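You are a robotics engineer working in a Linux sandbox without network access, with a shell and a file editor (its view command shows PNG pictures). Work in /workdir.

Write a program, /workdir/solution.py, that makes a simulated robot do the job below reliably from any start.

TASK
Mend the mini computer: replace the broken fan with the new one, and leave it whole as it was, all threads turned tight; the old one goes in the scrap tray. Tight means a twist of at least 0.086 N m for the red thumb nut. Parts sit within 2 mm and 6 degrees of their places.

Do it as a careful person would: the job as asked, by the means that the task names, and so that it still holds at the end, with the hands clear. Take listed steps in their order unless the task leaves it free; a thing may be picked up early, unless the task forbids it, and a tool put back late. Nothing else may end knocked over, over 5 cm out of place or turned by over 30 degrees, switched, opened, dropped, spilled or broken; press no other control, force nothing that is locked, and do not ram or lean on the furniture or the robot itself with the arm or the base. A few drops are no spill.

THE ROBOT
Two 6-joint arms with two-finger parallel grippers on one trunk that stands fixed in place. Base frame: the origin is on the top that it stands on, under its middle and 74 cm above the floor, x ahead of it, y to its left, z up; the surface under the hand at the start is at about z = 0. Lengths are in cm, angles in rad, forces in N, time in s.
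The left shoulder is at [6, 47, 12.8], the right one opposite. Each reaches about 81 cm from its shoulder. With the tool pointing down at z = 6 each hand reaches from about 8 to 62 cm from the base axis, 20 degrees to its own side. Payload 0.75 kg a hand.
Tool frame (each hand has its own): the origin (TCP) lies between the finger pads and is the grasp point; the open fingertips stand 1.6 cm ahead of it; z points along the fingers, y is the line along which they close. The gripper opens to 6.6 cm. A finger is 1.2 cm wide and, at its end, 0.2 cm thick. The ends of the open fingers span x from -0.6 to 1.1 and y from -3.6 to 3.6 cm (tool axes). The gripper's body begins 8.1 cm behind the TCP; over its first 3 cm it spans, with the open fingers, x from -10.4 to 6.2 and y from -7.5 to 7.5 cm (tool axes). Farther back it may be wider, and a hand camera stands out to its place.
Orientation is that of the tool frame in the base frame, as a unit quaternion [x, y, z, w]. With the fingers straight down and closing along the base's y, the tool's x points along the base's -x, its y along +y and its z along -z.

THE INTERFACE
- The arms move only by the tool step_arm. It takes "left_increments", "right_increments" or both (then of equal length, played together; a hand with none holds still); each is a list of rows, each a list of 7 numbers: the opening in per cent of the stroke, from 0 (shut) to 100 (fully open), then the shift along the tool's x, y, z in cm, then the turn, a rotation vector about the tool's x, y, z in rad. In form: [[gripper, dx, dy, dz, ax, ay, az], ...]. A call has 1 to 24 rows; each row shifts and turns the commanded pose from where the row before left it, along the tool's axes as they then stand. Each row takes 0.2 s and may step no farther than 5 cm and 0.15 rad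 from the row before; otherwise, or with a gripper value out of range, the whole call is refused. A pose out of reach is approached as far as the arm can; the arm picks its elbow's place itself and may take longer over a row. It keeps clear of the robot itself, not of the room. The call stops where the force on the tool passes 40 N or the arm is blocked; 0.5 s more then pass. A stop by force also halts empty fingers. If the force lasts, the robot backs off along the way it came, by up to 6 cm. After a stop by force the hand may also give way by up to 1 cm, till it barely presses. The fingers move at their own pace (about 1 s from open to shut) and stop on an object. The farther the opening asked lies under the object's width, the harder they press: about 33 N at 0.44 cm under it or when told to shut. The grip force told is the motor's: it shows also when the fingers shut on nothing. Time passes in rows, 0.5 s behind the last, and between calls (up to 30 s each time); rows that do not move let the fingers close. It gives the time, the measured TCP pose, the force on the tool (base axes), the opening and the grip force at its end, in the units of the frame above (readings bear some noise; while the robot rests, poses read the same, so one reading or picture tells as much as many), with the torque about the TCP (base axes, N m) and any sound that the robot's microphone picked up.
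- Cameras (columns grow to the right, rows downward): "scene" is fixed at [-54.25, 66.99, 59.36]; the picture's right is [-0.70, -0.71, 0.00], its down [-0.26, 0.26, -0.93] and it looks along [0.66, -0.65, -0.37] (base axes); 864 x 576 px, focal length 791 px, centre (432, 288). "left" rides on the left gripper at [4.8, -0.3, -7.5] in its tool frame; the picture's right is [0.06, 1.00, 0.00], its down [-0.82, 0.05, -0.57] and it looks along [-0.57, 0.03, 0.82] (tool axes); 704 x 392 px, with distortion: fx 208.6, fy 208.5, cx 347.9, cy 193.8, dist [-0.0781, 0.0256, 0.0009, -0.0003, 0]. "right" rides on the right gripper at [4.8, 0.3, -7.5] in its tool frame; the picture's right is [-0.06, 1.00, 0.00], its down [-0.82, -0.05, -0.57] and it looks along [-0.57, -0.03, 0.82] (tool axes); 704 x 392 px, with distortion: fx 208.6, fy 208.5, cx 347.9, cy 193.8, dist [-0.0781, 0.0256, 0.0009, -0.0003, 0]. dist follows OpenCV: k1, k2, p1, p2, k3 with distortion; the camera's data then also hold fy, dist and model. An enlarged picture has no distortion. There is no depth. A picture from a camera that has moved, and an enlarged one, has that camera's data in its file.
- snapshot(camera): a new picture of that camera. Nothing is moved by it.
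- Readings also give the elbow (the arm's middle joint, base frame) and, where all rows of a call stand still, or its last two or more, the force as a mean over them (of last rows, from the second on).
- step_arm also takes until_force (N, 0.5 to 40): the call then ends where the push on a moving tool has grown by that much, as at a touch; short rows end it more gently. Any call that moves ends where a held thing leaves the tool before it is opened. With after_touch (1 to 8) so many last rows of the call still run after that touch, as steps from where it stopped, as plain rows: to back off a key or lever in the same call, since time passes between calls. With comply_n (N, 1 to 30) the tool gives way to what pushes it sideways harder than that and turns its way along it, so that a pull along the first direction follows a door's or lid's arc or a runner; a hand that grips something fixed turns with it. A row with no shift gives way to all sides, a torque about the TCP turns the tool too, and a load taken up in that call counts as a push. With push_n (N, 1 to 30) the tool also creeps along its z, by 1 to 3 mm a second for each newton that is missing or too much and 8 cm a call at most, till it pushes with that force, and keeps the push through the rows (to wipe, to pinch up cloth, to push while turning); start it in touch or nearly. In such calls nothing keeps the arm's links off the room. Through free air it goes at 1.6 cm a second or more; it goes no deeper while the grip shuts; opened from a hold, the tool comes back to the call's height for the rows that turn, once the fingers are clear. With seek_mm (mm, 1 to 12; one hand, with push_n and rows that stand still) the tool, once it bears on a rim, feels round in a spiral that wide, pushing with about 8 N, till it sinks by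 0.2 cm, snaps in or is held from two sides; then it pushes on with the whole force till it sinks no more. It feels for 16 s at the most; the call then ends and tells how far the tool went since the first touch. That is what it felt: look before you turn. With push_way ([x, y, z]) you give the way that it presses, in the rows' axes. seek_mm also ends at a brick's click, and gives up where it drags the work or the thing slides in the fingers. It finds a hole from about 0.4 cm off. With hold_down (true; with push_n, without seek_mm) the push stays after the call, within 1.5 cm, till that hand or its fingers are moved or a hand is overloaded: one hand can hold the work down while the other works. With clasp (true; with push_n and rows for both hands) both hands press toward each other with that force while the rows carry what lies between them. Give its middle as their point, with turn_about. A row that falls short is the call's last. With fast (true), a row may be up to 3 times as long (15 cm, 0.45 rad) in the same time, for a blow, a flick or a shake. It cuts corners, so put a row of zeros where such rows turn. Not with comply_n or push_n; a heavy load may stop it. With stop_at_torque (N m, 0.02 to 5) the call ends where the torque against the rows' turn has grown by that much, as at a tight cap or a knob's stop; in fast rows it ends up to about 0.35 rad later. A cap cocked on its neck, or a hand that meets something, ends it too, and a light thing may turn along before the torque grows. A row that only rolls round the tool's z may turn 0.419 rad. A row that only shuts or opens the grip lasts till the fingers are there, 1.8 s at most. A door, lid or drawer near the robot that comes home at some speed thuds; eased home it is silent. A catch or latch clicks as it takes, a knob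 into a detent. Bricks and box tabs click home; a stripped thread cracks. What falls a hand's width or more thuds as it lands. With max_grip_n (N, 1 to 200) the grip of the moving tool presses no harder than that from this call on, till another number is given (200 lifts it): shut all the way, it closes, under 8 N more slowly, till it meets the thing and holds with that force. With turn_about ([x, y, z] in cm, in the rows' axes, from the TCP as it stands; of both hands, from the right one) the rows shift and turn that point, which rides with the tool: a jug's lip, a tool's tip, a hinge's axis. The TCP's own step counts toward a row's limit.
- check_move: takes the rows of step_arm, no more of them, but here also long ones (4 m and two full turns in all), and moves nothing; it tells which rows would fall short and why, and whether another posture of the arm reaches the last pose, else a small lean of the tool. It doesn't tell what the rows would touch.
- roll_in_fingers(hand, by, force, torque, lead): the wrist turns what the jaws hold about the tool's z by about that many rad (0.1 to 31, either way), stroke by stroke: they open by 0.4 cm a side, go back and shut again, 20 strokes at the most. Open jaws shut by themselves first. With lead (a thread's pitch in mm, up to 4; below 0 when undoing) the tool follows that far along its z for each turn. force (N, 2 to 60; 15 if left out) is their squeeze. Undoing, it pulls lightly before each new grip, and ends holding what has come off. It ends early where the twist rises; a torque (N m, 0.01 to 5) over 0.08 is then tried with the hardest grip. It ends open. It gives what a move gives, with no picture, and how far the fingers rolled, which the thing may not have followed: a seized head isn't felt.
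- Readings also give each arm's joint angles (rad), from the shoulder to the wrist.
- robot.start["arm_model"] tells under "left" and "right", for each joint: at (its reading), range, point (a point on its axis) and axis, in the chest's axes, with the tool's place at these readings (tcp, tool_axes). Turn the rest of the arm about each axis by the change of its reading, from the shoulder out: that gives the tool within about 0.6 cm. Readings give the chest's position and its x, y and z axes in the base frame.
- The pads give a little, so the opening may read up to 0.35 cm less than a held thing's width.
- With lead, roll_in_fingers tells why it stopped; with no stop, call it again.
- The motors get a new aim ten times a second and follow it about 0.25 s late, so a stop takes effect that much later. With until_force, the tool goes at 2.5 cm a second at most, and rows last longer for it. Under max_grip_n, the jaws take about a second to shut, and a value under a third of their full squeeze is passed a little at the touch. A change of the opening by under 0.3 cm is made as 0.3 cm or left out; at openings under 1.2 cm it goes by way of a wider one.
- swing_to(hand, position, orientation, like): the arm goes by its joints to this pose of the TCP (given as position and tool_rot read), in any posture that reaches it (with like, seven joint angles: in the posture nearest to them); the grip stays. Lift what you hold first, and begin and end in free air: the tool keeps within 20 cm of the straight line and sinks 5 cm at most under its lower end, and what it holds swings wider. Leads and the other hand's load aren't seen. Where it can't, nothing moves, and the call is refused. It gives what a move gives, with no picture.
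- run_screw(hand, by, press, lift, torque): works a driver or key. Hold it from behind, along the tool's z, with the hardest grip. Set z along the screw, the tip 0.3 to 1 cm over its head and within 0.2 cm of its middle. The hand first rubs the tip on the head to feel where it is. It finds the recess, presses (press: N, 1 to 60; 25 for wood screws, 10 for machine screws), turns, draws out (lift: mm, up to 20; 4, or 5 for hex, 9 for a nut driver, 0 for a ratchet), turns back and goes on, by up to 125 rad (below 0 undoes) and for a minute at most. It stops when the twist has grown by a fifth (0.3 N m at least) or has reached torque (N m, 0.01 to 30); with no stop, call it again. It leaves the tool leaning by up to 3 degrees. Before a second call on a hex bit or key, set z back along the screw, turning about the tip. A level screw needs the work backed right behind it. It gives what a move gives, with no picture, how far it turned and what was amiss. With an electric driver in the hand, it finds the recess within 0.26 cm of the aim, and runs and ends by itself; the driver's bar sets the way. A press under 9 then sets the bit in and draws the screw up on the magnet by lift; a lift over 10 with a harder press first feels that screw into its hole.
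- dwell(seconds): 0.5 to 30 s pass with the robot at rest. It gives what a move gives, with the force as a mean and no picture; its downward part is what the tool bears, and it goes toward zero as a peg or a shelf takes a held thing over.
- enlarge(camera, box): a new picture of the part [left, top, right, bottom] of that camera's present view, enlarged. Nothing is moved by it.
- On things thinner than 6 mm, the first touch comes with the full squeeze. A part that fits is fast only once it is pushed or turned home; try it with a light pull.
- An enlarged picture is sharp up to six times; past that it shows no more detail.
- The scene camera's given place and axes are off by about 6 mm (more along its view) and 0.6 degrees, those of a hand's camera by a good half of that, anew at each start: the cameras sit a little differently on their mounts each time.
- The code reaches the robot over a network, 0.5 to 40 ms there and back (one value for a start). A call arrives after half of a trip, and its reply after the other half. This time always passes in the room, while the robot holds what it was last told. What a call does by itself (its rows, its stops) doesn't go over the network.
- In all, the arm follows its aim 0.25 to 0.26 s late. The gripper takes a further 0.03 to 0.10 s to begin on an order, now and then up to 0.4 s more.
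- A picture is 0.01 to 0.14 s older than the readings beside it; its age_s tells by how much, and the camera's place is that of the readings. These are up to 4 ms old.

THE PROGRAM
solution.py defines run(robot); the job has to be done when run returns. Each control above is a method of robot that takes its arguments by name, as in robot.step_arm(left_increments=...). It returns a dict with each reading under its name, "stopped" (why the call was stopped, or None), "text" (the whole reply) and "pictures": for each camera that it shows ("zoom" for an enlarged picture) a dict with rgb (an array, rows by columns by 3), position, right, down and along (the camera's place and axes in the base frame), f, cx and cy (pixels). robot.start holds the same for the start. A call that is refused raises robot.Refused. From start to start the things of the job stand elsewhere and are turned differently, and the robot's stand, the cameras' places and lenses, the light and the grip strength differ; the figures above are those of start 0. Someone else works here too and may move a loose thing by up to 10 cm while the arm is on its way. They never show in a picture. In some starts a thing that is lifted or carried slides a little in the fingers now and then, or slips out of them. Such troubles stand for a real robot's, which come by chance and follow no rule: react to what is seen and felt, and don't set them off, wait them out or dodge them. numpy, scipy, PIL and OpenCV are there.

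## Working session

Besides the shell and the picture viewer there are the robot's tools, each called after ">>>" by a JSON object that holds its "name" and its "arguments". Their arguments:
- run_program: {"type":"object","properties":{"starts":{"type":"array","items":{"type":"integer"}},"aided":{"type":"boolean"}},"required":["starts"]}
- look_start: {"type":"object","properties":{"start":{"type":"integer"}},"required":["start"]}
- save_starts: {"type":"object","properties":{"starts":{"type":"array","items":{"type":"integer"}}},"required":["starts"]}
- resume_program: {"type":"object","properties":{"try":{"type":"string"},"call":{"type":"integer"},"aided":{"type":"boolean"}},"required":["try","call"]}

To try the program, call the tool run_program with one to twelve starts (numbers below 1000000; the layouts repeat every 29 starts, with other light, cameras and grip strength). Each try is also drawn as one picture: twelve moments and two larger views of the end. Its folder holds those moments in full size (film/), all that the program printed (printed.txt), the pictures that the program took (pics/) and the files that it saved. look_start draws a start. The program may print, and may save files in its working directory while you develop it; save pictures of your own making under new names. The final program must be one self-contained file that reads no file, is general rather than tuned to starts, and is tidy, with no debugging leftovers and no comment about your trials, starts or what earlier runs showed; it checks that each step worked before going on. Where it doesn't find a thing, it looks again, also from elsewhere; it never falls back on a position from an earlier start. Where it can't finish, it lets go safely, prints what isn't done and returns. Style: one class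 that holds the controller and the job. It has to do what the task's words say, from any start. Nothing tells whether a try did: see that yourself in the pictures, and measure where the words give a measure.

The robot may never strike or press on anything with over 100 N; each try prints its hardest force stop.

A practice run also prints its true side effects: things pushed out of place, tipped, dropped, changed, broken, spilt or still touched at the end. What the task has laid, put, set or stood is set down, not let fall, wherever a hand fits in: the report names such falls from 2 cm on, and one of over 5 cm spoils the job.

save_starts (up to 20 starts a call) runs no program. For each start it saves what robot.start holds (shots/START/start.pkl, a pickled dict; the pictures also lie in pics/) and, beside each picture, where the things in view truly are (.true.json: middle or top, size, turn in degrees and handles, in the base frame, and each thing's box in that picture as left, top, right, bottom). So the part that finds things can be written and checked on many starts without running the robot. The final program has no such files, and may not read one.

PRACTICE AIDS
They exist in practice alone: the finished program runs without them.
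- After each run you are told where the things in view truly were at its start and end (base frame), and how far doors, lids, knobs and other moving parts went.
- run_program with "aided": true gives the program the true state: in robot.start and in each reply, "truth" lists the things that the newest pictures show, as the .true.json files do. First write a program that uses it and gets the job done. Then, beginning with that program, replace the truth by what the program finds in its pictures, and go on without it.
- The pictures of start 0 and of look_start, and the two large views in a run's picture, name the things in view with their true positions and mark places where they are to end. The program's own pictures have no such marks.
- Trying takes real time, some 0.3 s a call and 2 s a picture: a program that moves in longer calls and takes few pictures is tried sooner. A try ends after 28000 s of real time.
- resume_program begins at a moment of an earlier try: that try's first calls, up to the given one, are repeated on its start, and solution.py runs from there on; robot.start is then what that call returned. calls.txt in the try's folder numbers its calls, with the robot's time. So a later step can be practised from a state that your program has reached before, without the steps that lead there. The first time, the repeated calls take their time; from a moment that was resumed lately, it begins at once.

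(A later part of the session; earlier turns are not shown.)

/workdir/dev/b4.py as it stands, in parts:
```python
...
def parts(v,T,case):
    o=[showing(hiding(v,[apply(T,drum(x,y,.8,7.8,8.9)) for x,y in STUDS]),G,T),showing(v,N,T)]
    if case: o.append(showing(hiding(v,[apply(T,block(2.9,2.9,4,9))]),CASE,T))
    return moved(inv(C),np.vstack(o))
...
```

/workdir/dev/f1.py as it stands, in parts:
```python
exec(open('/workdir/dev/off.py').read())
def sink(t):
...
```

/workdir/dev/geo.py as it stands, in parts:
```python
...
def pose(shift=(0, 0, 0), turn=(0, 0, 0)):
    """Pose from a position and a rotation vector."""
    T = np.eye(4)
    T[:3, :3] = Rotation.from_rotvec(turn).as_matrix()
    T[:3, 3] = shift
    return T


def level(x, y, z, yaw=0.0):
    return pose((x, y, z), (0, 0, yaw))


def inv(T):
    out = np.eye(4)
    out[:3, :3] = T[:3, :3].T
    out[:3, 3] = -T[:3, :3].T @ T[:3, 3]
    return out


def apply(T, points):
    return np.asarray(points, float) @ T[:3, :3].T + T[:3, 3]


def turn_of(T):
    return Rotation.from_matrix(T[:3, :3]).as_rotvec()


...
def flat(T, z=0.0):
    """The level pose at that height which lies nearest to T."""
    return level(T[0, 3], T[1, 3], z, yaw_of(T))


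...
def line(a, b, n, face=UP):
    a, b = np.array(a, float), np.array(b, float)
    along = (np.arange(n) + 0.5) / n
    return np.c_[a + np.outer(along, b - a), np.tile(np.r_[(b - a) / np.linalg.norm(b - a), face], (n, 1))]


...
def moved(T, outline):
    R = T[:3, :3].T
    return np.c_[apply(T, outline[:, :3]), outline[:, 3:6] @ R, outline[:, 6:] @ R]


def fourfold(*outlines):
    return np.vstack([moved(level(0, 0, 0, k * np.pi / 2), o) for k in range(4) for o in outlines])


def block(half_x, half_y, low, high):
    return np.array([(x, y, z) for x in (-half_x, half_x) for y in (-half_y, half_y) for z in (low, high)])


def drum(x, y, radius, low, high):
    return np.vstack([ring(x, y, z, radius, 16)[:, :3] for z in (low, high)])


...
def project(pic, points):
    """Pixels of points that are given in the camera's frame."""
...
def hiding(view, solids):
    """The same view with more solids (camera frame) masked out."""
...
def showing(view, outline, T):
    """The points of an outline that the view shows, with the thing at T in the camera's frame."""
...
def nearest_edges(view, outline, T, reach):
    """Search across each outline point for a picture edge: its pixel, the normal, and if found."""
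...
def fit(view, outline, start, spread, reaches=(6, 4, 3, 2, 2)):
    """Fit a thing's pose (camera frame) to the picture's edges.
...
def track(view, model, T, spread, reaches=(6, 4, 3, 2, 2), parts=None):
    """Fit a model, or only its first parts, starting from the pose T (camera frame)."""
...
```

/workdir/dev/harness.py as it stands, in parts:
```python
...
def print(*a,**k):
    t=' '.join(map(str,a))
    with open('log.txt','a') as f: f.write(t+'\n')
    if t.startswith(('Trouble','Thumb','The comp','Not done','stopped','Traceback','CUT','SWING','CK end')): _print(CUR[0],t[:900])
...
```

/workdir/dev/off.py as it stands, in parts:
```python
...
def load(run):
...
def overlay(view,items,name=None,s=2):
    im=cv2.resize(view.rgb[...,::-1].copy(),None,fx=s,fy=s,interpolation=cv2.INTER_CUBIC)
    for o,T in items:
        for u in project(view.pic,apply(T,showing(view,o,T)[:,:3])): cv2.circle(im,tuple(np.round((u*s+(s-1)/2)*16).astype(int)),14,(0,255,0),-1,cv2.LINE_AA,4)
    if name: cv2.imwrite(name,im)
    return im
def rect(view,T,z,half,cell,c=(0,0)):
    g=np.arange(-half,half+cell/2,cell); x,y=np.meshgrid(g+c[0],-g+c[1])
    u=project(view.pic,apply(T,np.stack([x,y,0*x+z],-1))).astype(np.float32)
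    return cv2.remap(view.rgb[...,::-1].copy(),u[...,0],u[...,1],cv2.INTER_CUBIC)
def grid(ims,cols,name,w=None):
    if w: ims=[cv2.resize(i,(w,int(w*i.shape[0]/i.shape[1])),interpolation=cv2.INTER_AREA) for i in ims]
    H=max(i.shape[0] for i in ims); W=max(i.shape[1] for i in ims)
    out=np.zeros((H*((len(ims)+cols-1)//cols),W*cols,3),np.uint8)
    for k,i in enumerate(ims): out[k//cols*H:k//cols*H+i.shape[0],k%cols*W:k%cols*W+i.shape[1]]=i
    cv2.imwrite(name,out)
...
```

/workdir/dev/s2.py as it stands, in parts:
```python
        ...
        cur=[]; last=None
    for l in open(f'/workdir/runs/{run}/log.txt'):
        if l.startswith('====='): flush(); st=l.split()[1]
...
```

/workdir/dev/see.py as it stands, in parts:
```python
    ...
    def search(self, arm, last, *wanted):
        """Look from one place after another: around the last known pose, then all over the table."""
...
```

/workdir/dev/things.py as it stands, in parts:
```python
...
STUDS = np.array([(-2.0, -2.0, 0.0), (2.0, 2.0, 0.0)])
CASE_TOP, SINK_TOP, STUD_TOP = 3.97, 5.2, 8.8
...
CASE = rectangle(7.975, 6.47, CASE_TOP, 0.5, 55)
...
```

View /workdir/m1.png

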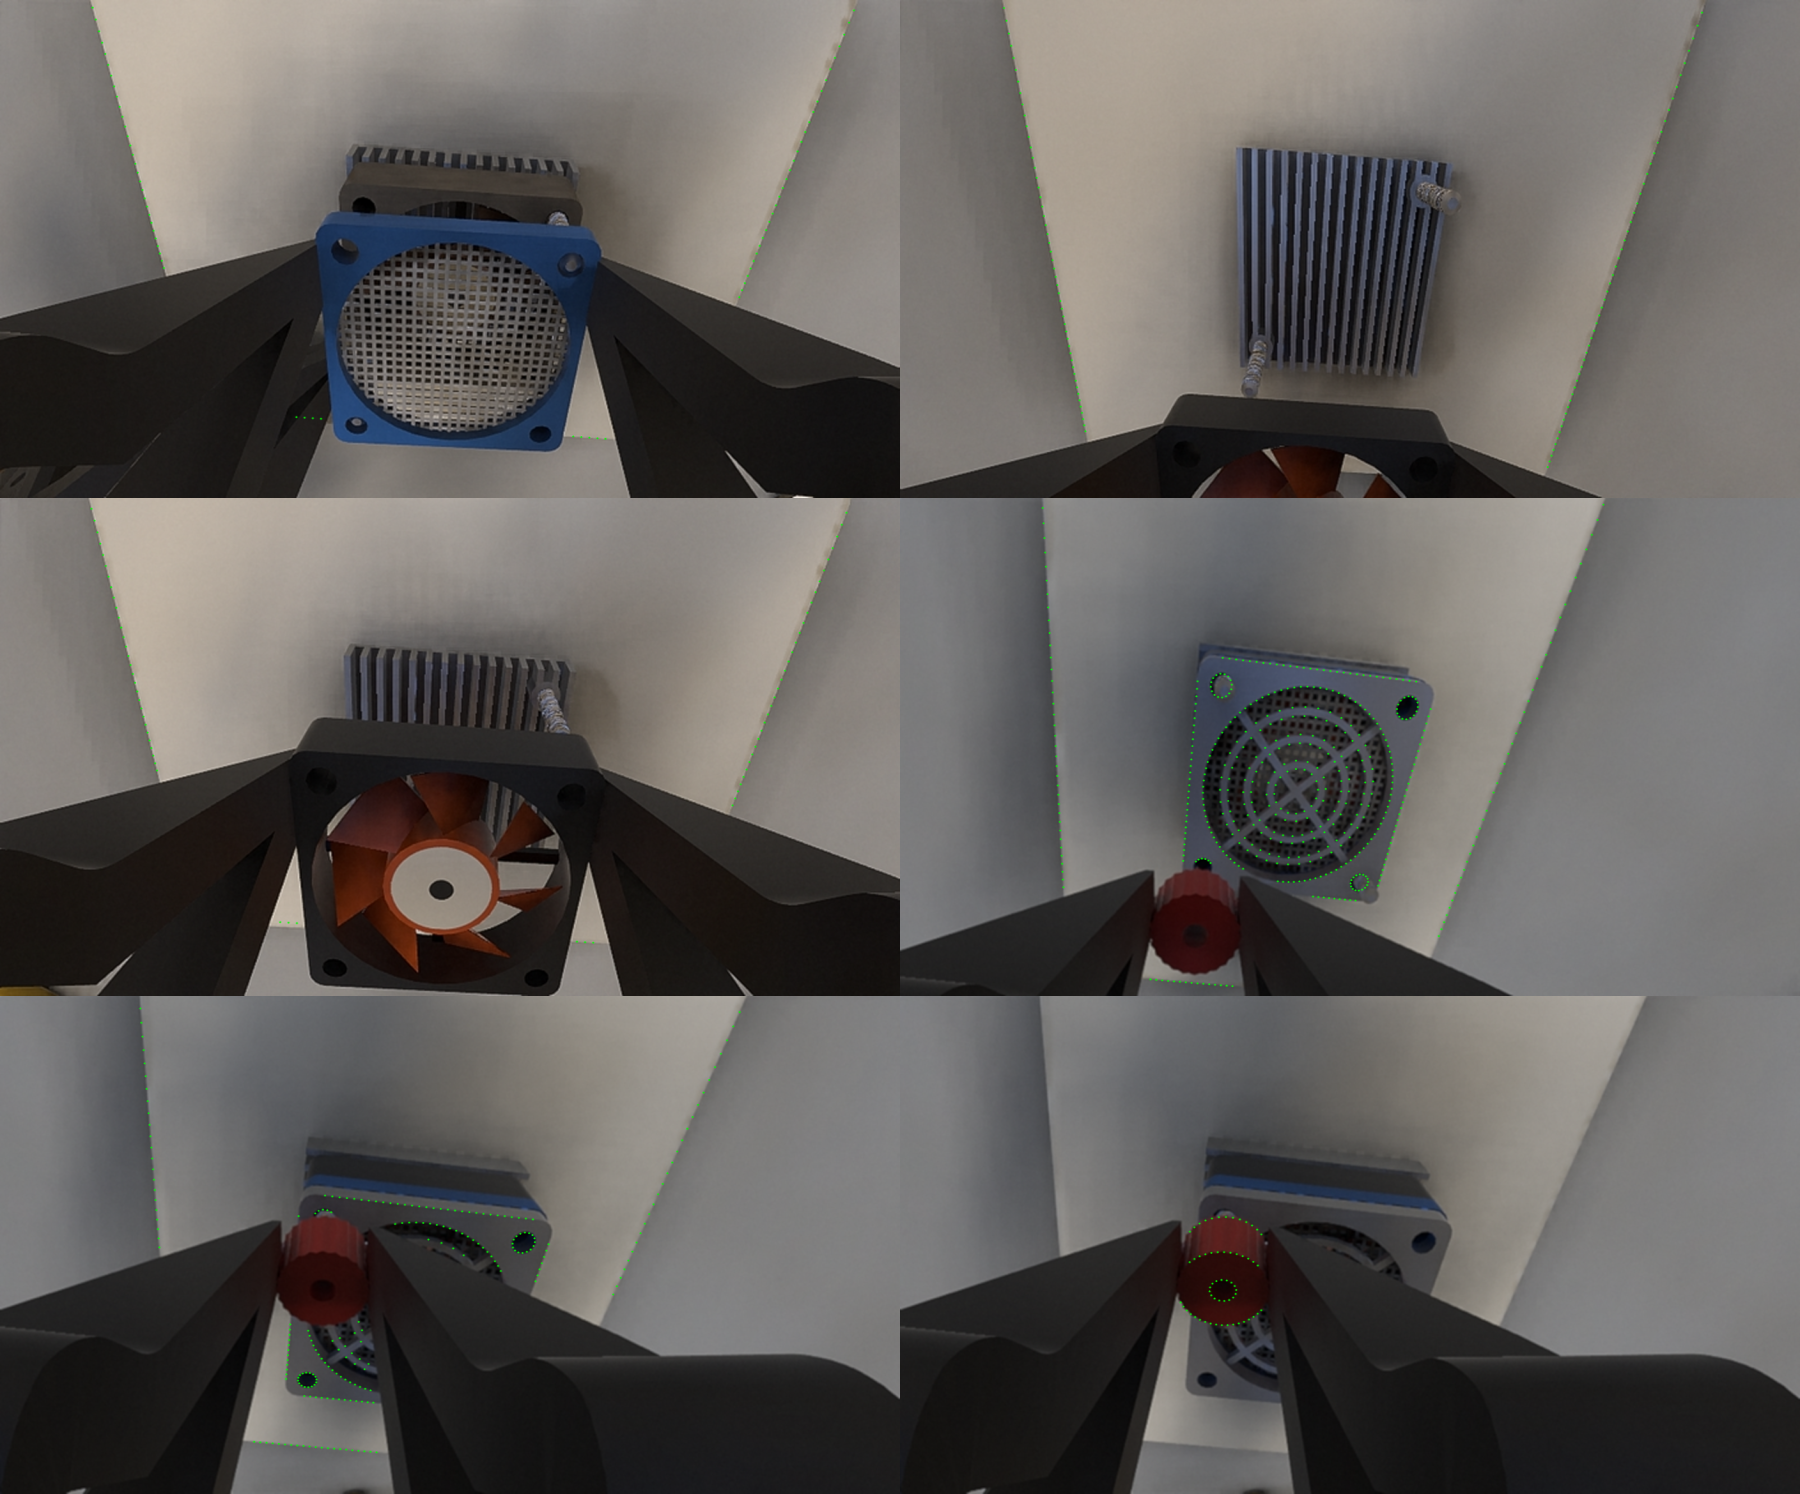

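```bash
cd /workdir; for s in 0 5 8 14 21 28; do echo -n "$s: "; awk '/^=====/{if(l&&st>6&&st<10)printf "%s | ",l; l=""; st=$2} /^ plate/{l=$0}' runs/032_start$s/log.txt | sed 's/  */ /g'; echo; done; sed -n 30,60p dev/off.py; python3 - <<'E'
exec(open('/workdir/dev/off.py').read())
ims=[]
for run in ('032_start14','032_start8','032_start28'):
    import re
    L=open(f'/workdir/runs/{run}/log.txt').read(); L=L[L.index('===== 7'):]
    k=re.search(r'\n pc (\d+)',L).group(1); V=load(run); v=V[k]
    for z in (3.97,5.2):
        im=rect(v,v.T,z,4.5,0.015)
        for g in (2,2.5,3):
            for s in (1,-1):
                p=int(round((4.5+s*g)/0.015))
                for a in (0,len(im)-25): cv2.line(im,(p,a),(p,a+25),(0,255,0)); cv2.line(im,(a,p),(a+25,p),(0,255,0))
        ims.append(im)
grid(ims[::2]+ims[1::2],3,'m1.png')
E
```

```text
0:  plate 195 0.91 [ 0. 0.1 0.4 -0.2 0.4 -0. ] | plate 240 0.96 [-0.2 -0. 0.3 0.3 -0. -0.3] | plate 261 0.92 [-0.4 0.2 0.5 0.1 -0.3 0.1] | 
5:  plate 173 0.92 [ 0.2 -0.1 -0.1 -0. 0.2 0.4] | plate 210 0.97 [ 0.2 -0.1 0.7 -0.1 1.1 -0.2] | plate 231 0.98 [ 0.5 0.5 0.8 0. 1.3 -0.1] | 
8:  plate 231 0.93 [ 0.1 -0.1 0.2 0.2 -0.1 0. ] | plate 260 0.96 [-0.1 -0.1 0.2 0.2 -0.2 -0. ] | plate 283 0.92 [-0.2 -0.1 0.1 -0.1 -0.1 0.1] | 
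14:  plate 196 0.89 [ 0.1 -0.1 0.4 -0.4 -0.3 0. ] | plate 241 0.95 [ 0. -0.1 -0. 0. -0.1 0. ] | plate 264 0.93 [-0.7 -0.7 0.1 -0.1 -0. -0. ] | 
21:  plate 239 0.93 [-0.5 -0.1 0.2 0.3 -0.2 -0. ] | plate 266 0.97 [-0.5 -0.2 0. -0.1 -0.1 -0.2] | plate 289 0.95 [-0.7 -0.6 0.2 0. -0.2 -0.3] | 
28:  plate 243 0.92 [-0.1 0.1 0.4 -0.4 -0.2 0.1] | plate 286 0.95 [-0.2 0.1 0.2 0.1 -0. 0.4] | plate 309 0.94 [ 0.3 -0.3 0.3 0.1 -0.2 0.1] | 
def shape_fit(model,theta,views,Ts,reaches=(4,3,2,2),sig=None,hide=None,fixT=False):
    """model(theta)->outline (fixed point count). joint fit of theta and poses"""
    theta=np.array(theta,float); t0=theta.copy(); n=len(theta); Ts=list(Ts)
    sig=np.full(n,.3) if sig is None else np.array(sig)
    for reach in reaches:
        o=model(theta); data=[]
        for v,T in zip(views,Ts):
            w=hide(v,T) if hide else v
            oo=np.c_[o[:,:9]]; s=showing(w,oo,T)
            idx=np.nonzero((oo[:,None,:6]==s[None,:,:6]).all(2).any(1))[0]
            e,nn,f=nearest_edges(w,o[idx],T,reach); data.append((idx[f],e[f],nn[f]))
        def res(x):
            o=model(x[:n]); out=[(x[:n]-t0)/sig*.3]
            for k,(v,T,(idx,e,nn)) in enumerate(zip(views,Ts,data)):
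                Tk=T if fixT else nudge(T,x[n+6*k:n+6*k+6])
                out.append(((e-project(v.pic,apply(Tk,o[idx,:3])))*nn).sum(1))
            return np.concatenate(out)
        r=least_squares(res,np.r_[theta,np.zeros(0 if fixT else 6*len(Ts))],loss='cauchy',f_scale=.3*reach,x_scale='jac')
        theta=r.x[:n]
        if not fixT: Ts=[nudge(T,r.x[n+6*k:n+6*k+6]) for k,T in enumerate(Ts)]
    print('theta',theta,'median px',np.median(np.abs(r.fun[n:])).round(2))
    return theta,Ts
```

View /workdir/m1.png

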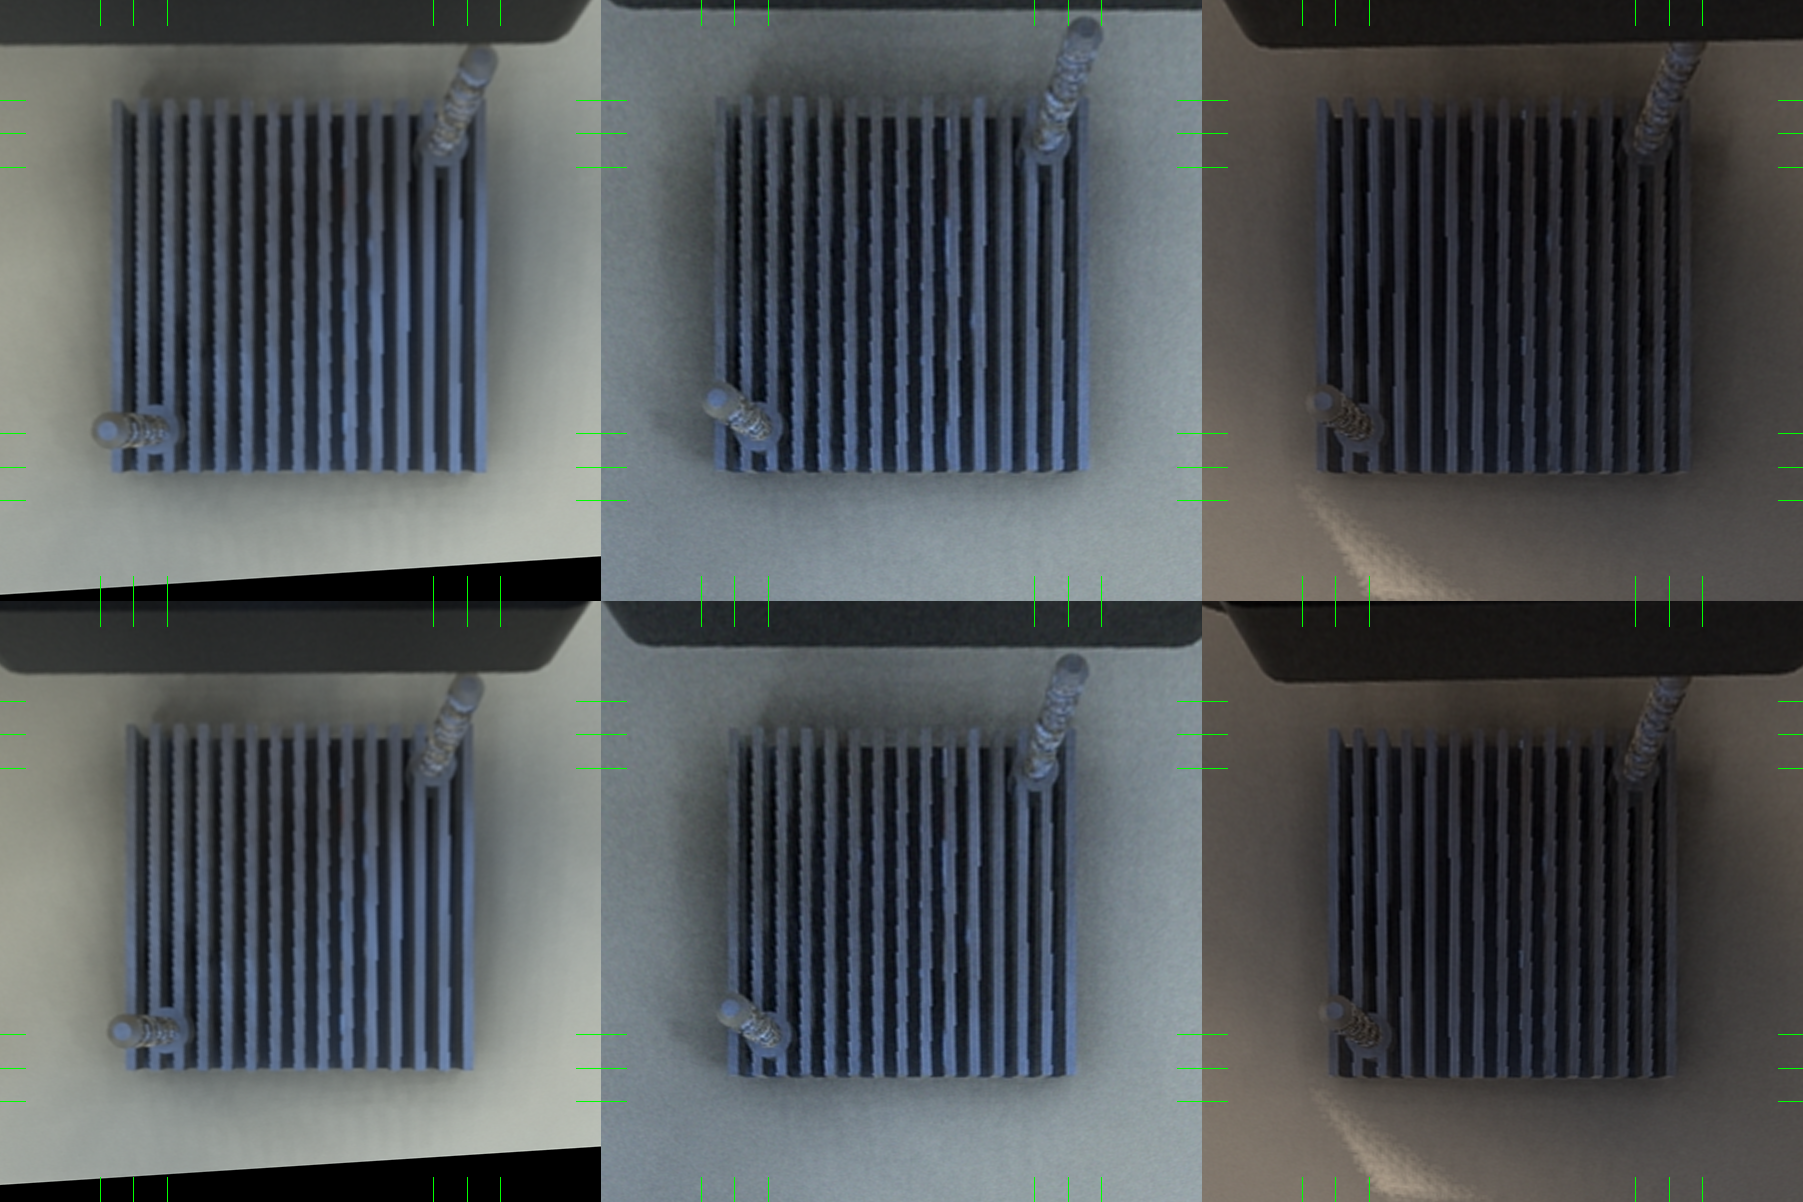

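```bash
cd /workdir; f(){ sed -n "/===== $2 /,/===== $(($2+1)) /p" runs/032_start$1/log.txt | sed 's/  */ /g; s/-0\. /0 /g; s/ 0\. / 0 /g; s/\[ /[/g' | cut -c1-${3:-110}; }; echo "## 5/10"; f 5 10 | tail -52 | grep -v "^CK"; echo "## 6/8"; f 6 8 | grep -v "^CK"| head -70; grep -h offsets runs/032_start6/log.txt | sed -n '7p;13p'
```

```text
## 5/10
 pc 239 0.91 [17.054 -3.185 7.827] [-120.551 0.324]
 load 240 0.84 [-0.1 0 0.1 0.2 0 0 ]
 dipped [[0.6, 0.4, -3.9]] -0.3
 pc 241 0.96 [17.059 -3.161 7.826] [-120.48 0.331]
 settle 1 [-0.2 -0.1 -2.2 0 -0.4 0 ]
 pc 242 0.97 [17.032 -3.08 7.781] [-120.486 0.66 ]
 nut 0.536 0.8
 settle 1 [0.3 -0.3 0.5 0 0.3 -0.1]
 shut 1.52 12.2 [-0.4 0.3 19.2]
 pc 243 0.96 [17.065 -3.11 7.803] [-120.585 0.652]
 nut 0.46 0.81
 settle 5 [-0.2 0.8 0.8 -0.1 0.2 0 ]
 shut 1.52 16.1 [0.2 -0.8 19. ]
 pc 244 0.97 [17.08 -3.097 7.801] [-120.637 0.606]
 nut 0.4 0.76
 settle 5 [0 -0.5 0.6 0.1 0.1 0.2]
 shut 1.52 12.7 [-0.1 0.5 19.2]
 pc 245 0.97 [17.08 -3.115 7.811] [-120.605 0.64 ]
 nut 0.32 0.85
 settle 8 [-2.9 0.3 3.7 -0.1 -0.5 -0.1]
 shut 1.52 13.2 [3.1 -0.4 16.1]
 pc 246 0.89 [16.957 -3.263 7.793] [-119.595 0.592]
 nut 0.275 0.8
 settle 8 [-2.5 0.6 3.3 0 -0.4 0.2]
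 shut 1.52 12.2 [2.6 -0.6 16.5]
 tracking 0.5692307692307692
 pc 247 0.88 [16.789 -3.457 7.802] [-118.843 0.398]
 nut 0.13 0.8
 settle 8 [-2.3 0.3 2.8 -0.1 -0.4 -0.1]
 shut 1.52 12.3 [2.4 -0.3 17. ]
 tracking 0.5411764705882353
 pc 248 0.91 [16.651 -3.608 7.804] [-117.849 0.07 ]
 nut 0.14 0.66
 settle 8 [-4.3 0.1 4.8 -0.1 -1.1 -0.1]
Trouble: the right hand does not get to its place
FAIL at call 735 settle:599 < take_nut:1217 < screw_on:1249 < attempt:1371
 pc 249 0.88 [16.668 -3.739 7.77 ] [-117.874 0.202]
 settle 8 [2. 1.1 2.6 -0.1 0.5 -0.2]
 pc 250 0.88 [16.68 -3.652 7.797] [-117.684 0.54 ]
 nut 0.112 0.79
 settle 8 [-4.5 1.1 2.6 -0.2 -0.9 0 ]
Trouble: the right hand does not get to its place
FAIL at call 761 settle:599 < take_nut:1217 < screw_on:1249 < attempt:1371
 pc 251 0.91 [16.657 -3.741 7.752] [-117.918 0.419]
 settle 8 [2.9 -0.7 5.5 0 0.8 0.2]
Trouble: the right hand does not get to its place
FAIL at call 777 settle:599 < approach_nut:1207 < screw_on:1247 < attempt:1371
stopped
## 6/8
===== 8 fit the filter
 loose 195 0.97 [-1.5 2.7 4.7 -0.4 0.1 0.2]
 loose 196 0.0 
Trouble: the dust filter is not where it was
FAIL at call 506 see_loose:949 < pick_up:992 < fetch:1031 < fit_plate:1324 < attempt:1371
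 scan right 198 dust filter [0.84 -30.624 0 ] 0.86
 loose 199 0.95 [-0.6 -1. 5.2 -0.4 0.1 -0.1]
 loose 200 0.93 [0 1.5 -0.4 -0.4 -0.1 -0.2]
 settle 8 [1. -0.5 -4.1 -0.2 -0.5 0 ]
 loose 201 0.9 [0.4 0.7 -0.9 0.1 -0.1 -0.1]
 settle 16 [-1.2 0.7 -3.5 -0.4 -0.9 0.3]
 shut 0.0 24.8 [-10.8 -0.8 21.4]
Trouble: the fingers missed the dust filter
FAIL at call 545 close_on:962 < pick_up:996 < fetch:1031 < fit_plate:1324 < attempt:1371
 loose 202 0.97 [-20.5 0.9 1.4 -0.1 0.1 -1.8]
 loose 203 0.94 [-0.1 1.2 -1.1 -0.3 -0.2 -0.1]
 settle 2 [-0.2 0.2 -2.4 -0.3 -0.6 0.3]
 loose 204 0.89 [0.2 0.4 -0.6 0.1 0 -0.1]
 settle 16 [0.1 0.9 -2.2 -0.3 -0.3 0.1]
 shut 4.88 33.2 [-12.3 -0.9 20. ]
 load 205 0.86 [0.1 0.7 -0.4 -0.1 -0.1 -0.3]
 pc 206 0.95 [34.678 -0.707 7.802] [-92.882 0.305]
 settle 7 [-1.1 0.2 1.4 0 -0.1 -0.1]
 pc 207 0.97 [34.647 -0.645 7.808] [-92.661 0.505]
 load 208 0.9 [0 0.6 2.9 8. -0.1 0.1]
 settle 20 [2.5 -3. 6.3 1.1 0.6 0.1]
Trouble: the right hand does not get to its place
FAIL at call 609 settle:599 < put_on:1185 < fit_plate:1325 < attempt:1371
 load 209 0.88 [-0.1 -0.1 -0.6 -1.6 0.4 0.1]
 settle 3 [0.1 0.6 -2. 0 -0.3 0.1]
 down [-0.3 4. 2.2 1.2 -0.1 -0.3] 14.74
 loose 210 0.97 [-1.3 2.4 4.2 -0.2 0 -0.1]
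 loose 211 0.95 [0.7 0.7 -0.7 -0.3 0 -0.2]
 settle 2 [-0.3 0.2 -2.7 0 -0.6 -0.1]
 loose 212 0.9 [0 0.4 -0.9 0 -0.1 0 ]
 settle 16 [-2.6 0.2 -3.4 -0.3 -1. -0.2]
 shut 0.0 25.6 [-9.3 -0.4 21.3]
Trouble: the fingers missed the dust filter
FAIL at call 649 close_on:962 < pick_up:996 < fetch:1031 < fit_plate:1324 < attempt:1371
 loose 213 0.97 [-8.8 0.3 1.8 -0.1 0.1 -0.9]
 loose 214 0.94 [0.4 1. -1.3 -0.3 0 -0.1]
 settle 3 [0.8 0.1 -2.7 0.1 -0.7 -0.1]
 loose 215 0.88 [0.3 0 -0.3 -0.1 -0.2 -0.1]
 settle 16 [-2.2 -0.2 -1.9 0.1 -0.7 0.3]
 shut 4.88 33.0 [-9.9 0.2 19.9]
 load 216 0.88 [0 0.7 -0.7 0.2 -0.1 -0.3]
 tracking 0.15211970074812967
 pc 217 0.98 [33.905 -1.608 7.813] [-91.239 0.362]
 settle 8 [4.8 -6.2 8.9 1.6 1. -0.1]
Trouble: the right hand does not get to its place
FAIL at call 693 settle:599 < put_on:1181 < fit_plate:1325 < attempt:1371
stopped
  offsets [ 0.89  0.01  0.03 -2.54 -0.87  0.03] 0.32
  offsets [-1.1   0.43 -1.69  3.26 -0.15  4.68] 0.53
```

```bash
cd /workdir; cat > dev/lag.py <<'E'
import pickle,sys,numpy as np
np.set_printoptions(precision=0,suppress=True,linewidth=200)
for run in sys.argv[1:]:
    ck=pickle.load(open(f'/workdir/runs/{run}/ck.pkl','rb')); print('##',run)
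    for k,(n,b) in ck.items():
        d=pickle.loads(b); w,h=d['worker'],d['helper']
        q=lambda a:a.signs*np.array(d['now'][a.hand+'_joint angles'])[[0,1,3,4,5,6]]
        print(f'{k:4}',w.hand[0],'lag',w.lag*1000,'aim-q',(w.aim-q(w))*1000,'| helper',(h.aim-q(h))*1000)
E
python3 dev/lag.py 032_start5 032_start6 032_start8
```

```text
## 032_start5
0    l lag [0. 0. 0. 0. 0. 0.] aim-q [-0. -0. -1.  1.  0.  0.] | helper [ 0. -0.  1.  1. -1.  1.]
1    r lag [0. 0. 0. 0. 0. 0.] aim-q [ -9.   4. -22.  -4.   7.  11.] | helper [ 22.  -0.  11. -18.  -4.  28.]
2    r lag [ -0.  -0. -10.  19.  -0.   9.] aim-q [ -2.  -8. -16.  17.  -0.  12.] | helper [ 23.  -2.  13. -18.  -4.  32.]
3    r lag [  4.  -4. -15.  20.   6.   3.] aim-q [  3.   0. -25.  21.   3.   8.] | helper [ 23.  -2.  13. -18.  -4.  32.]
4    r lag [ 13.  -2. -14.  11.   8. -13.] aim-q [ 12.  -4. -20.  11.   5. -11.] | helper [ 23.  -2.  13. -18.  -4.  32.]
5    r lag [ 6. -4. -9.  6.  3. -8.] aim-q [  6.  -5. -21.   4.   8.  -4.] | helper [ -8.  -2. -15.   0.   6.  -3.]
6    r lag [  3.  -6. -15.   6.   2.  -4.] aim-q [  1. -12. -17.   6.   1.  -6.] | helper [ -7.  -8. -19.   5.   1. -13.]
f1   r lag [  5. -11.  -5.   2.  -4.  -7.] aim-q [  3. -21. -11.  -2.  -6. -11.] | helper [ 1. -9. -7.  0. -1.  7.]
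7    r lag [ 5. -5. -7. -2. -6. -9.] aim-q [  1. -15. -18.  -0.  -1.  -6.] | helper [  4. -11.  -5.   0.  -1.   5.]
8    r lag [ -2.   2. -18.   7.  -2.   1.] aim-q [ -3.  -3. -38.   9.   2.   2.] | helper [  4. -11.  -5.   0.  -1.   5.]
f2   r lag [ -9.   9. -21.   9.  -6.   6.] aim-q [-11.  27. -17.   6.   5.  10.] | helper [  4. -11.  -5.   0.  -1.   5.]
9    r lag [ -8.  17. -24.  11.  -3.   6.] aim-q [-11.   6. -34.  12.  -4.   7.] | helper [  4. -11.  -5.   0.  -1.   5.]
10   r lag [-11.  18. -30.  12.  -1.   9.] aim-q [-12.  11. -47.  14.   7.  11.] | helper [  4. -11.  -5.   0.  -1.   5.]
f3   r lag [-15.  31. -40.   9.  11.  15.] aim-q [-16.  31. -55.  10.  11.  15.] | helper [  4. -11.  -5.   0.  -1.   5.]
f4   r lag [-15.  27. -40.  11.   9.  16.] aim-q [-16.  29. -53.  12.   4.  18.] | helper [  4. -11.  -5.   0.  -1.   5.]
f5   r lag [-14.  26. -40.  11.  10.  16.] aim-q [-13.  21. -51.  11.  10.  17.] | helper [  4. -11.  -5.   0.  -1.   5.]
end  r lag [-14.  26. -40.  11.  10.  16.] aim-q [-13.  21. -51.  11.  10.  17.] | helper [  4. -11.  -5.   0.  -1.   5.]
## 032_start6
0    l lag [0. 0. 0. 0. 0. 0.] aim-q [ 1.  0. -2. -0.  1.  0.] | helper [ 1.  2. -1. -0.  2.  1.]
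1    r lag [0. 0. 0. 0. 0. 0.] aim-q [ 10.  -8.   2. -11.   7. -12.] | helper [ 11.  17. -19. -16.   5.   2.]
2    r lag [ -2.  10. -10.   9.  -2.  -2.] aim-q [ -4.  -2. -18.   9.  -1.  -2.] | helper [ 13.  19. -17. -16.   5.   4.]
3    r lag [ -3.  22. -13.   6.  -7.  -3.] aim-q [ -4.  13. -16.   9. -12.  -2.] | helper [ 13.  19. -17. -16.   5.   5.]
4    r lag [-12.  19. -19.  16. -13.   8.] aim-q [-16.  18. -22.  15. -14.   8.] | helper [ 13.  19. -17. -16.   5.   5.]
5    r lag [-20.  35. -19.  19. -23.  18.] aim-q [-20.  36. -23.  15. -24.  12.] | helper [ -3.  -2. -12.   3.  -3.   4.]
6    r lag [ -7.  24. -40.   5.  12.  -8.] aim-q [ -8.  21. -56.   4.  13.  -4.] | helper [  1.  -9. -18.   1.   1.  -1.]
7    r lag [ -0.  17. -23.  -1.  -1. -14.] aim-q [ -1.   8. -27.  -0.  -2. -12.] | helper [ -1.  -4. -10.  -2.  -2.   4.]
8    r lag [ -4.  19. -38.   1.  -1.  -6.] aim-q [ -6.   6. -33.  -0.  -8.  -8.] | helper [ 1. -6. -8. -4. -2.  2.]
f1   r lag [ -4.  19. -38.   1.  -1.  -6.] aim-q [-13.  60.  -7.  15. -42.  14.] | helper [ 1. -6. -8. -4. -2.  2.]
f2   r lag [-23.  40. -12.  17. -40.  18.] aim-q [-23.  60. -10.  17. -44.  20.] | helper [ 1. -6. -8. -4. -2.  2.]
f3   r lag [-14.  40. -40.  -3.  21.  -5.] aim-q [-16.  43. -63.  -4.  23.  -4.] | helper [ 1. -6. -8. -4. -2.  2.]
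f4   r lag [-38.  40. -26.   8. -31.  22.] aim-q [-36.  56. -25.   9. -27.  25.] | helper [ 1. -6. -8. -4. -2.  2.]
f5   r lag [-15.  40. -40.  -0.  20.  -2.] aim-q [-15.  44. -75.  -2.  20.  -4.] | helper [ 1. -6. -8. -4. -2.  2.]
end  r lag [-15.  40. -40.  -0.  20.  -2.] aim-q [-15.  44. -75.  -2.  20.  -4.] | helper [ 1. -6. -8. -4. -2.  2.]
## 032_start8
0    l lag [0. 0. 0. 0. 0. 0.] aim-q [-1.  0.  0. -2. -1. -0.] | helper [-1.  1. -2. -1.  1. -0.]
1    l lag [0. 0. 0. 0. 0. 0.] aim-q [ 10.   0.  -9. -13.  -2.  18.] | helper [ -6.   7.  -9. -10.  -0.  14.]
2    l lag [ -4.   2.  -2.   6.  -3. -12.] aim-q [ -6.  -6. -16.  12.   5. -17.] | helper [ -4.   9.  -8. -10.  -0.  12.]
3    l lag [-12.  18.  -7.   8. -12. -30.] aim-q [-14.  11. -16.   6.  -5. -29.] | helper [ -4.   9.  -8. -10.  -0.  12.]
4    l lag [ -5.   5.  -6.  13.  -4. -23.] aim-q [ -7.  -2. -18.  18.   0. -30.] | helper [ -4.   9.  -8. -10.  -0.  12.]
5    l lag [-12.  10. -11.  17.   3. -29.] aim-q [-11.   6. -20.  11.   7. -23.] | helper [  1.  -5. -11.   4.  -0.  -7.]
f1   l lag [  0.  12. -30.   2.  10.  -9.] aim-q [  1. -74. -53.   8.   7.  -9.] | helper [ 1. 57. 47. 20. 40. -4.]
6    l lag [ -0.  11. -30.   1.  13.  -8.] aim-q [ -0.  11. -32.   5.  13. -11.] | helper [ -2. -19. -16.  -1.   1.  -6.]
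7    l lag [ -3.  -9.  -4.  15.   0. -16.] aim-q [ 10.  30. -28. -12.   5.   5.] | helper [ -3. -13. -20.   2.   3.  -2.]
8    l lag [ -4.  14. -24.   4.   0. -13.] aim-q [ -5.   7. -39.   6.   8. -13.] | helper [ -9.  -4. -11.   2.   2.   5.]
9    l lag [ -1.  18. -23.   6.   2.  -9.] aim-q [ -1.   6. -33.   4.   4. -10.] | helper [ -9.  -4. -11.   2.   2.   5.]
10   l lag [ -1.  18. -21.   9.  -2. -10.] aim-q [ -1.   7. -29.   8.   1. -10.] | helper [ -9.  -4. -11.   2.   2.   5.]
11   l lag [  0.  22. -22.   6.  -5.  -5.] aim-q [  1.  23. -25.   8.  -3. -13.] | helper [ -9.  -4. -11.   2.   2.   5.]
12   l lag [ -3.  39. -40.   4.  -2.  -2.] aim-q [ -7.  37. -46.   3.   3.  -5.] | helper [ -9.  -4. -11.   2.   2.   5.]
end  l lag [ -3.  39. -40.   4.  -2.  -2.] aim-q [ 39.  14.  19. -15. -39.  48.] | helper [ -9.  -4. -11.   2.   2.   5.]
```

```bash
cd /workdir
cat > dev/g1.py <<'E'
exec(open('/workdir/dev/off.py').read())
import glob,time
MOUNTS = {'left': pose((4.8, -0.29, -7.43), np.radians((-28.07, -26.42, 83.60))),'right': pose((4.8, 0.29, -7.43), np.radians((-26.90, -28.50, 90.23)))}
for run in ('032_start4','032_start19','032_start0','032_start28'):
    V=load(run)
    for k,v in V.items():
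        if v.kind!='mount': continue
        o=v.items[0][0]; hand='left' if np.linalg.norm(turn_of(v.T@MOUNTS['left']))<0.05 else 'right'
        t=time.time(); out=[]
        for sh in product((0,-0.4,0.4),repeat=3):
            T,share=fit(v,o,inv(pose(sh)@MOUNTS[hand]),(0.4,0.4,0.4,0.003,0.003,0.006),(24,16,10,6,4,3,2,2))
            out.append((round(share,2),inv(T)[:3,3].round(2).tolist()))
        out.sort(reverse=True); print(run,k,hand,out[0],sum(s>0.85 for s,_ in out),round(time.time()-t,1))
E
python3 dev/g1.py
```

```text
032_start4 2 right (0.93, [4.73, 0.49, -6.5]) 1 0.3
032_start4 3 right (0.95, [4.73, 0.49, -6.5]) 2 0.3
032_start4 4 right (0.96, [4.73, 0.49, -6.5]) 2 0.3
032_start4 12 left (1.0, [4.76, -0.53, -7.16]) 7 0.3
032_start19 2 right (1.0, [5.55, -0.25, -8.04]) 2 0.3
032_start19 3 right (1.0, [5.55, -0.25, -8.04]) 2 0.3
032_start19 4 right (1.0, [5.55, -0.25, -8.04]) 2 0.3
032_start19 5 right (1.0, [5.55, -0.25, -8.04]) 2 0.3
032_start19 6 right (1.0, [5.55, -0.25, -8.04]) 2 0.3
032_start19 14 left (0.93, [4.4, -0.32, -6.74]) 4 0.3
032_start0 2 right (1.0, [4.9, 0.35, -8.04]) 5 0.3
032_start0 10 left (1.0, [4.9, -0.16, -7.46]) 13 0.3
032_start28 2 left (0.99, [4.84, -0.1, -7.56]) 5 0.3
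032_start28 10 right (0.98, [5.05, 0.13, -7.8]) 8 0.3
```

```bash
cd /workdir; cat > dev/g2.py <<'E'
exec(open('/workdir/dev/off.py').read())
import re
def steps(run):
    st={};s=None
    for l in open(f'/workdir/runs/{run}/log.txt'):
        if l.startswith('====='): s=int(l.split()[1])
        m=re.match(r' pc (\d+)',l)
        if m: st[m.group(1)]=s
    return st
def sink(h,z): return fourfold(line((h,-2.5,z),(h,2.5,z),40,(1,0,-0.08)))
def refine(v,h=2.6,z=4.0,sp=0.08,tilt=0.003,top=7.8,shift=(0,0,0)):
    tall=[drum(x,y,.85,7.8,9.4) for x,y,_ in STUDS]
    model=SimpleNamespace(height=CASE_TOP,parts=[(CASE,tall+[block(2.85,2.85,CASE_TOP,top)]),(sink(h,z),tall)])
    P=v.camera@v.T@level(0,0,5); P=pose(shift)@flat(P,P[2,3])@level(0,0,-5)
    T,share=track(v,model,inv(v.camera)@P,(sp,sp,sp,tilt,tilt,0.01),(6,4,3,2,2))
    return T,share,model
if __name__=='__main__':
  for run in ('032_start0','032_start5','032_start21','032_start14'):
    V=load(run); st=steps(run)
    for s in (1,2,3,7,8,9,10,11):
        ks=[k for k in st if st[k]==s]
        if not ks: continue
        D=[];N=[];S=[];W=[]
        for k in ks:
            v=V[k]; T,share,m=refine(v); D.append((apply(inv(v.T)@T,(0,0,8.8))-(0,0,8.8))*10); S.append(share)
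            W.append(apply(v.camera@T,(0,0,8.8)))
            N.append(len(showing(v,m.parts[1][0],T)))
        D=np.array(D); print(run[4:],s,len(ks),'mean',D.mean(0).round(2),'sd',D.std(0).round(2),'max',np.abs(D).max().round(1),'share',np.min(S).round(2),'sinkpts',np.min(N),np.max(N))
E
python3 dev/g2.py
```

```text
start0 1 8 mean [-0.23  0.2   0.06] sd [0.12 0.16 0.03] max 0.4 share 0.84 sinkpts 0 40
start0 2 8 mean [-0.5   0.21 -0.07] sd [0.35 0.07 0.02] max 0.7 share 0.96 sinkpts 0 40
start0 3 9 mean [ 0.61 -0.02 -0.1 ] sd [0.23 0.04 0.04] max 0.8 share 0.91 sinkpts 40 40
start0 7 25 mean [ 0.45  0.01 -0.07] sd [0.28 0.07 0.05] max 0.8 share 0.92 sinkpts 0 40
start0 8 21 mean [ 0.33 -0.4  -0.07] sd [0.33 0.46 0.04] max 1.1 share 0.79 sinkpts 0 40
start0 9 9 mean [ 0.53 -0.04 -0.1 ] sd [0.23 0.04 0.03] max 0.9 share 0.94 sinkpts 0 40
start0 10 15 mean [-0.54  0.33  0.18] sd [0.21 0.37 0.21] max 0.8 share 0.77 sinkpts 0 40
start5 1 8 mean [-0.03 -0.39 -0.18] sd [0.06 0.26 0.08] max 0.6 share 0.81 sinkpts 0 36
start5 2 8 mean [ 0.02 -0.64 -0.14] sd [0.34 0.34 0.08] max 0.9 share 0.91 sinkpts 0 40
start5 3 7 mean [0.08 0.25 0.03] sd [0.05 0.11 0.02] max 0.3 share 1.0 sinkpts 0 0
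start5 7 20 mean [0.62 0.34 0.14] sd [0.17 0.13 0.04] max 0.9 share 0.74 sinkpts 0 40
start5 8 17 mean [-0.11  0.13 -0.02] sd [0.26 0.09 0.06] max 0.7 share 0.85 sinkpts 0 40
start5 9 9 mean [-0.42  0.21 -0.09] sd [0.29 0.05 0.04] max 0.7 share 0.87 sinkpts 0 40
start5 10 14 mean [ 0.63 -0.18 -0.06] sd [0.58 0.46 0.29] max 1.3 share 0.81 sinkpts 0 40
start21 1 8 mean [-0.14 -0.23 -0.11] sd [0.28 0.13 0.02] max 0.6 share 0.94 sinkpts 0 40
start21 2 8 mean [-0.4  -0.23  0.14] sd [0.15 0.11 0.1 ] max 0.5 share 0.76 sinkpts 0 40
start21 3 9 mean [ 0.39  0.01 -0.07] sd [0.13 0.03 0.02] max 0.6 share 0.83 sinkpts 40 40
start21 7 26 mean [ 0.28 -0.62 -0.06] sd [0.12 0.63 0.03] max 1.4 share 0.86 sinkpts 0 40
start21 8 12 mean [ 0.34  0.   -0.06] sd [0.18 0.06 0.03] max 0.5 share 0.86 sinkpts 0 40
start21 9 10 mean [ 0.21  0.05 -0.04] sd [0.12 0.05 0.02] max 0.5 share 0.84 sinkpts 0 40
start21 10 11 mean [-0.01  0.19  0.03] sd [0.22 0.11 0.06] max 0.6 share 0.93 sinkpts 0 40
start14 1 8 mean [0.67 0.29 0.13] sd [0.24 0.05 0.01] max 0.8 share 0.82 sinkpts 0 40
start14 2 8 mean [ 0.48 -0.39 -0.01] sd [0.2  0.27 0.11] max 0.9 share 0.59 sinkpts 0 40
start14 3 9 mean [ 0.02  0.95 -0.02] sd [0.08 0.08 0.09] max 1.1 share 0.78 sinkpts 40 40
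start14 7 29 mean [-0.17  0.34  0.02] sd [0.17 0.49 0.02] max 1.0 share 0.86 sinkpts 0 40
start14 8 21 mean [-0.04  0.43 -0.03] sd [0.24 0.58 0.09] max 1.3 share 0.73 sinkpts 0 40
start14 9 10 mean [-0.07  0.84 -0.02] sd [0.06 0.3  0.08] max 1.2 share 0.82 sinkpts 0 40
start14 10 13 mean [ 0.34 -0.04  0.18] sd [0.23 0.2  0.51] max 1.9 share 0.69 sinkpts 0 42
start14 11 13 mean [ 0.2   0.17 -0.13] sd [0.35 0.18 0.23] max 0.6 share 0.76 sinkpts 0 29
```

```bash
cd /workdir; cat > dev/g3.py <<'E'
exec(open('/workdir/dev/g2.py').read().split("if __name__")[0])
rows=[]; ims=[]
for s in (0,3,5,8,12,14,21,28):
    run=f'032_start{s}'; V=load(run); st=steps(run)
    for k in st:
        if st[k] not in (0,1,2): continue
        v=V[k]
        if v.kind!='pc': continue
        c=inv(v.T)[:3,3]
        w=hiding(v,[apply(v.T,drum(x,y,.85,7.8,9.4)) for x,y,_ in STUDS])
        for side in range(4):
            R=level(0,0,0,side*np.pi/2); o=showing(w,moved(R,line((2.6,-2.4,4),(2.6,2.4,4),40,(1,0,-0.08))),v.T)
            if len(o)<25: continue
            e,n,f=nearest_edges(w,o,v.T,6); u=project(v.pic,apply(v.T,o[:,:3])); u2=project(v.pic,apply(v.T,o[:,:3]+0.1*R[:3,0]))
            d=((e-u)*n).sum(1)/((u2-u)*n).sum(1)
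            cc=apply(inv(R),c); rows.append((side,(cc[0]-2.6)/(cc[2]-4),np.median(d[f]),np.median(np.abs(d[f]-np.median(d[f])))))
            if len(ims)<4 and st[k]==2 and side not in [i[0] for i in ims]: ims.append((side,overlay(v,[(o,v.T)],s=3)))
r=np.array(rows)
for side in range(4):
    for lo,hi in((0,.2),(.2,.3),(.3,.45),(.45,2)):
        m=(r[:,0]==side)&(r[:,1]>lo)&(r[:,1]<=hi)
        if m.sum(): print(side,lo,hi,m.sum(),np.percentile(r[m,2],(10,50,90)).round(2),r[m,3].mean().round(2))
grid([i[1][100:800,500:1600] for i in ims],2,'m1.png',800)
E
python3 dev/g3.py
```

```text
0 0 0.2 7 [-0.54 -0.4  -0.06] 0.1
0 0.2 0.3 19 [-0.61 -0.5   0.58] 0.24
0 0.3 0.45 12 [-0.51 -0.29  0.43] 0.3
0 0.45 2 4 [-1.41 -1.14 -0.93] 0.03
1 0 0.2 13 [-1.1  -0.79 -0.72] 0.15
1 0.2 0.3 19 [-1.13 -1.09 -0.87] 0.11
1 0.3 0.45 11 [-1.19 -0.63 -0.59] 0.09
2 0 0.2 8 [-0.99 -0.46  0.11] 0.2
2 0.2 0.3 15 [-0.58 -0.56 -0.2 ] 0.17
2 0.45 2 2 [-1.46 -1.17 -0.88] 0.03
3 0 0.2 14 [-0.79 -0.76 -0.59] 0.17
3 0.2 0.3 8 [-1.01 -0.72 -0.66] 0.11
3 0.3 0.45 1 [-0.69 -0.69 -0.69] 0.08
3 0.45 2 3 [-1.28 -1.13 -0.97] 0.11
```

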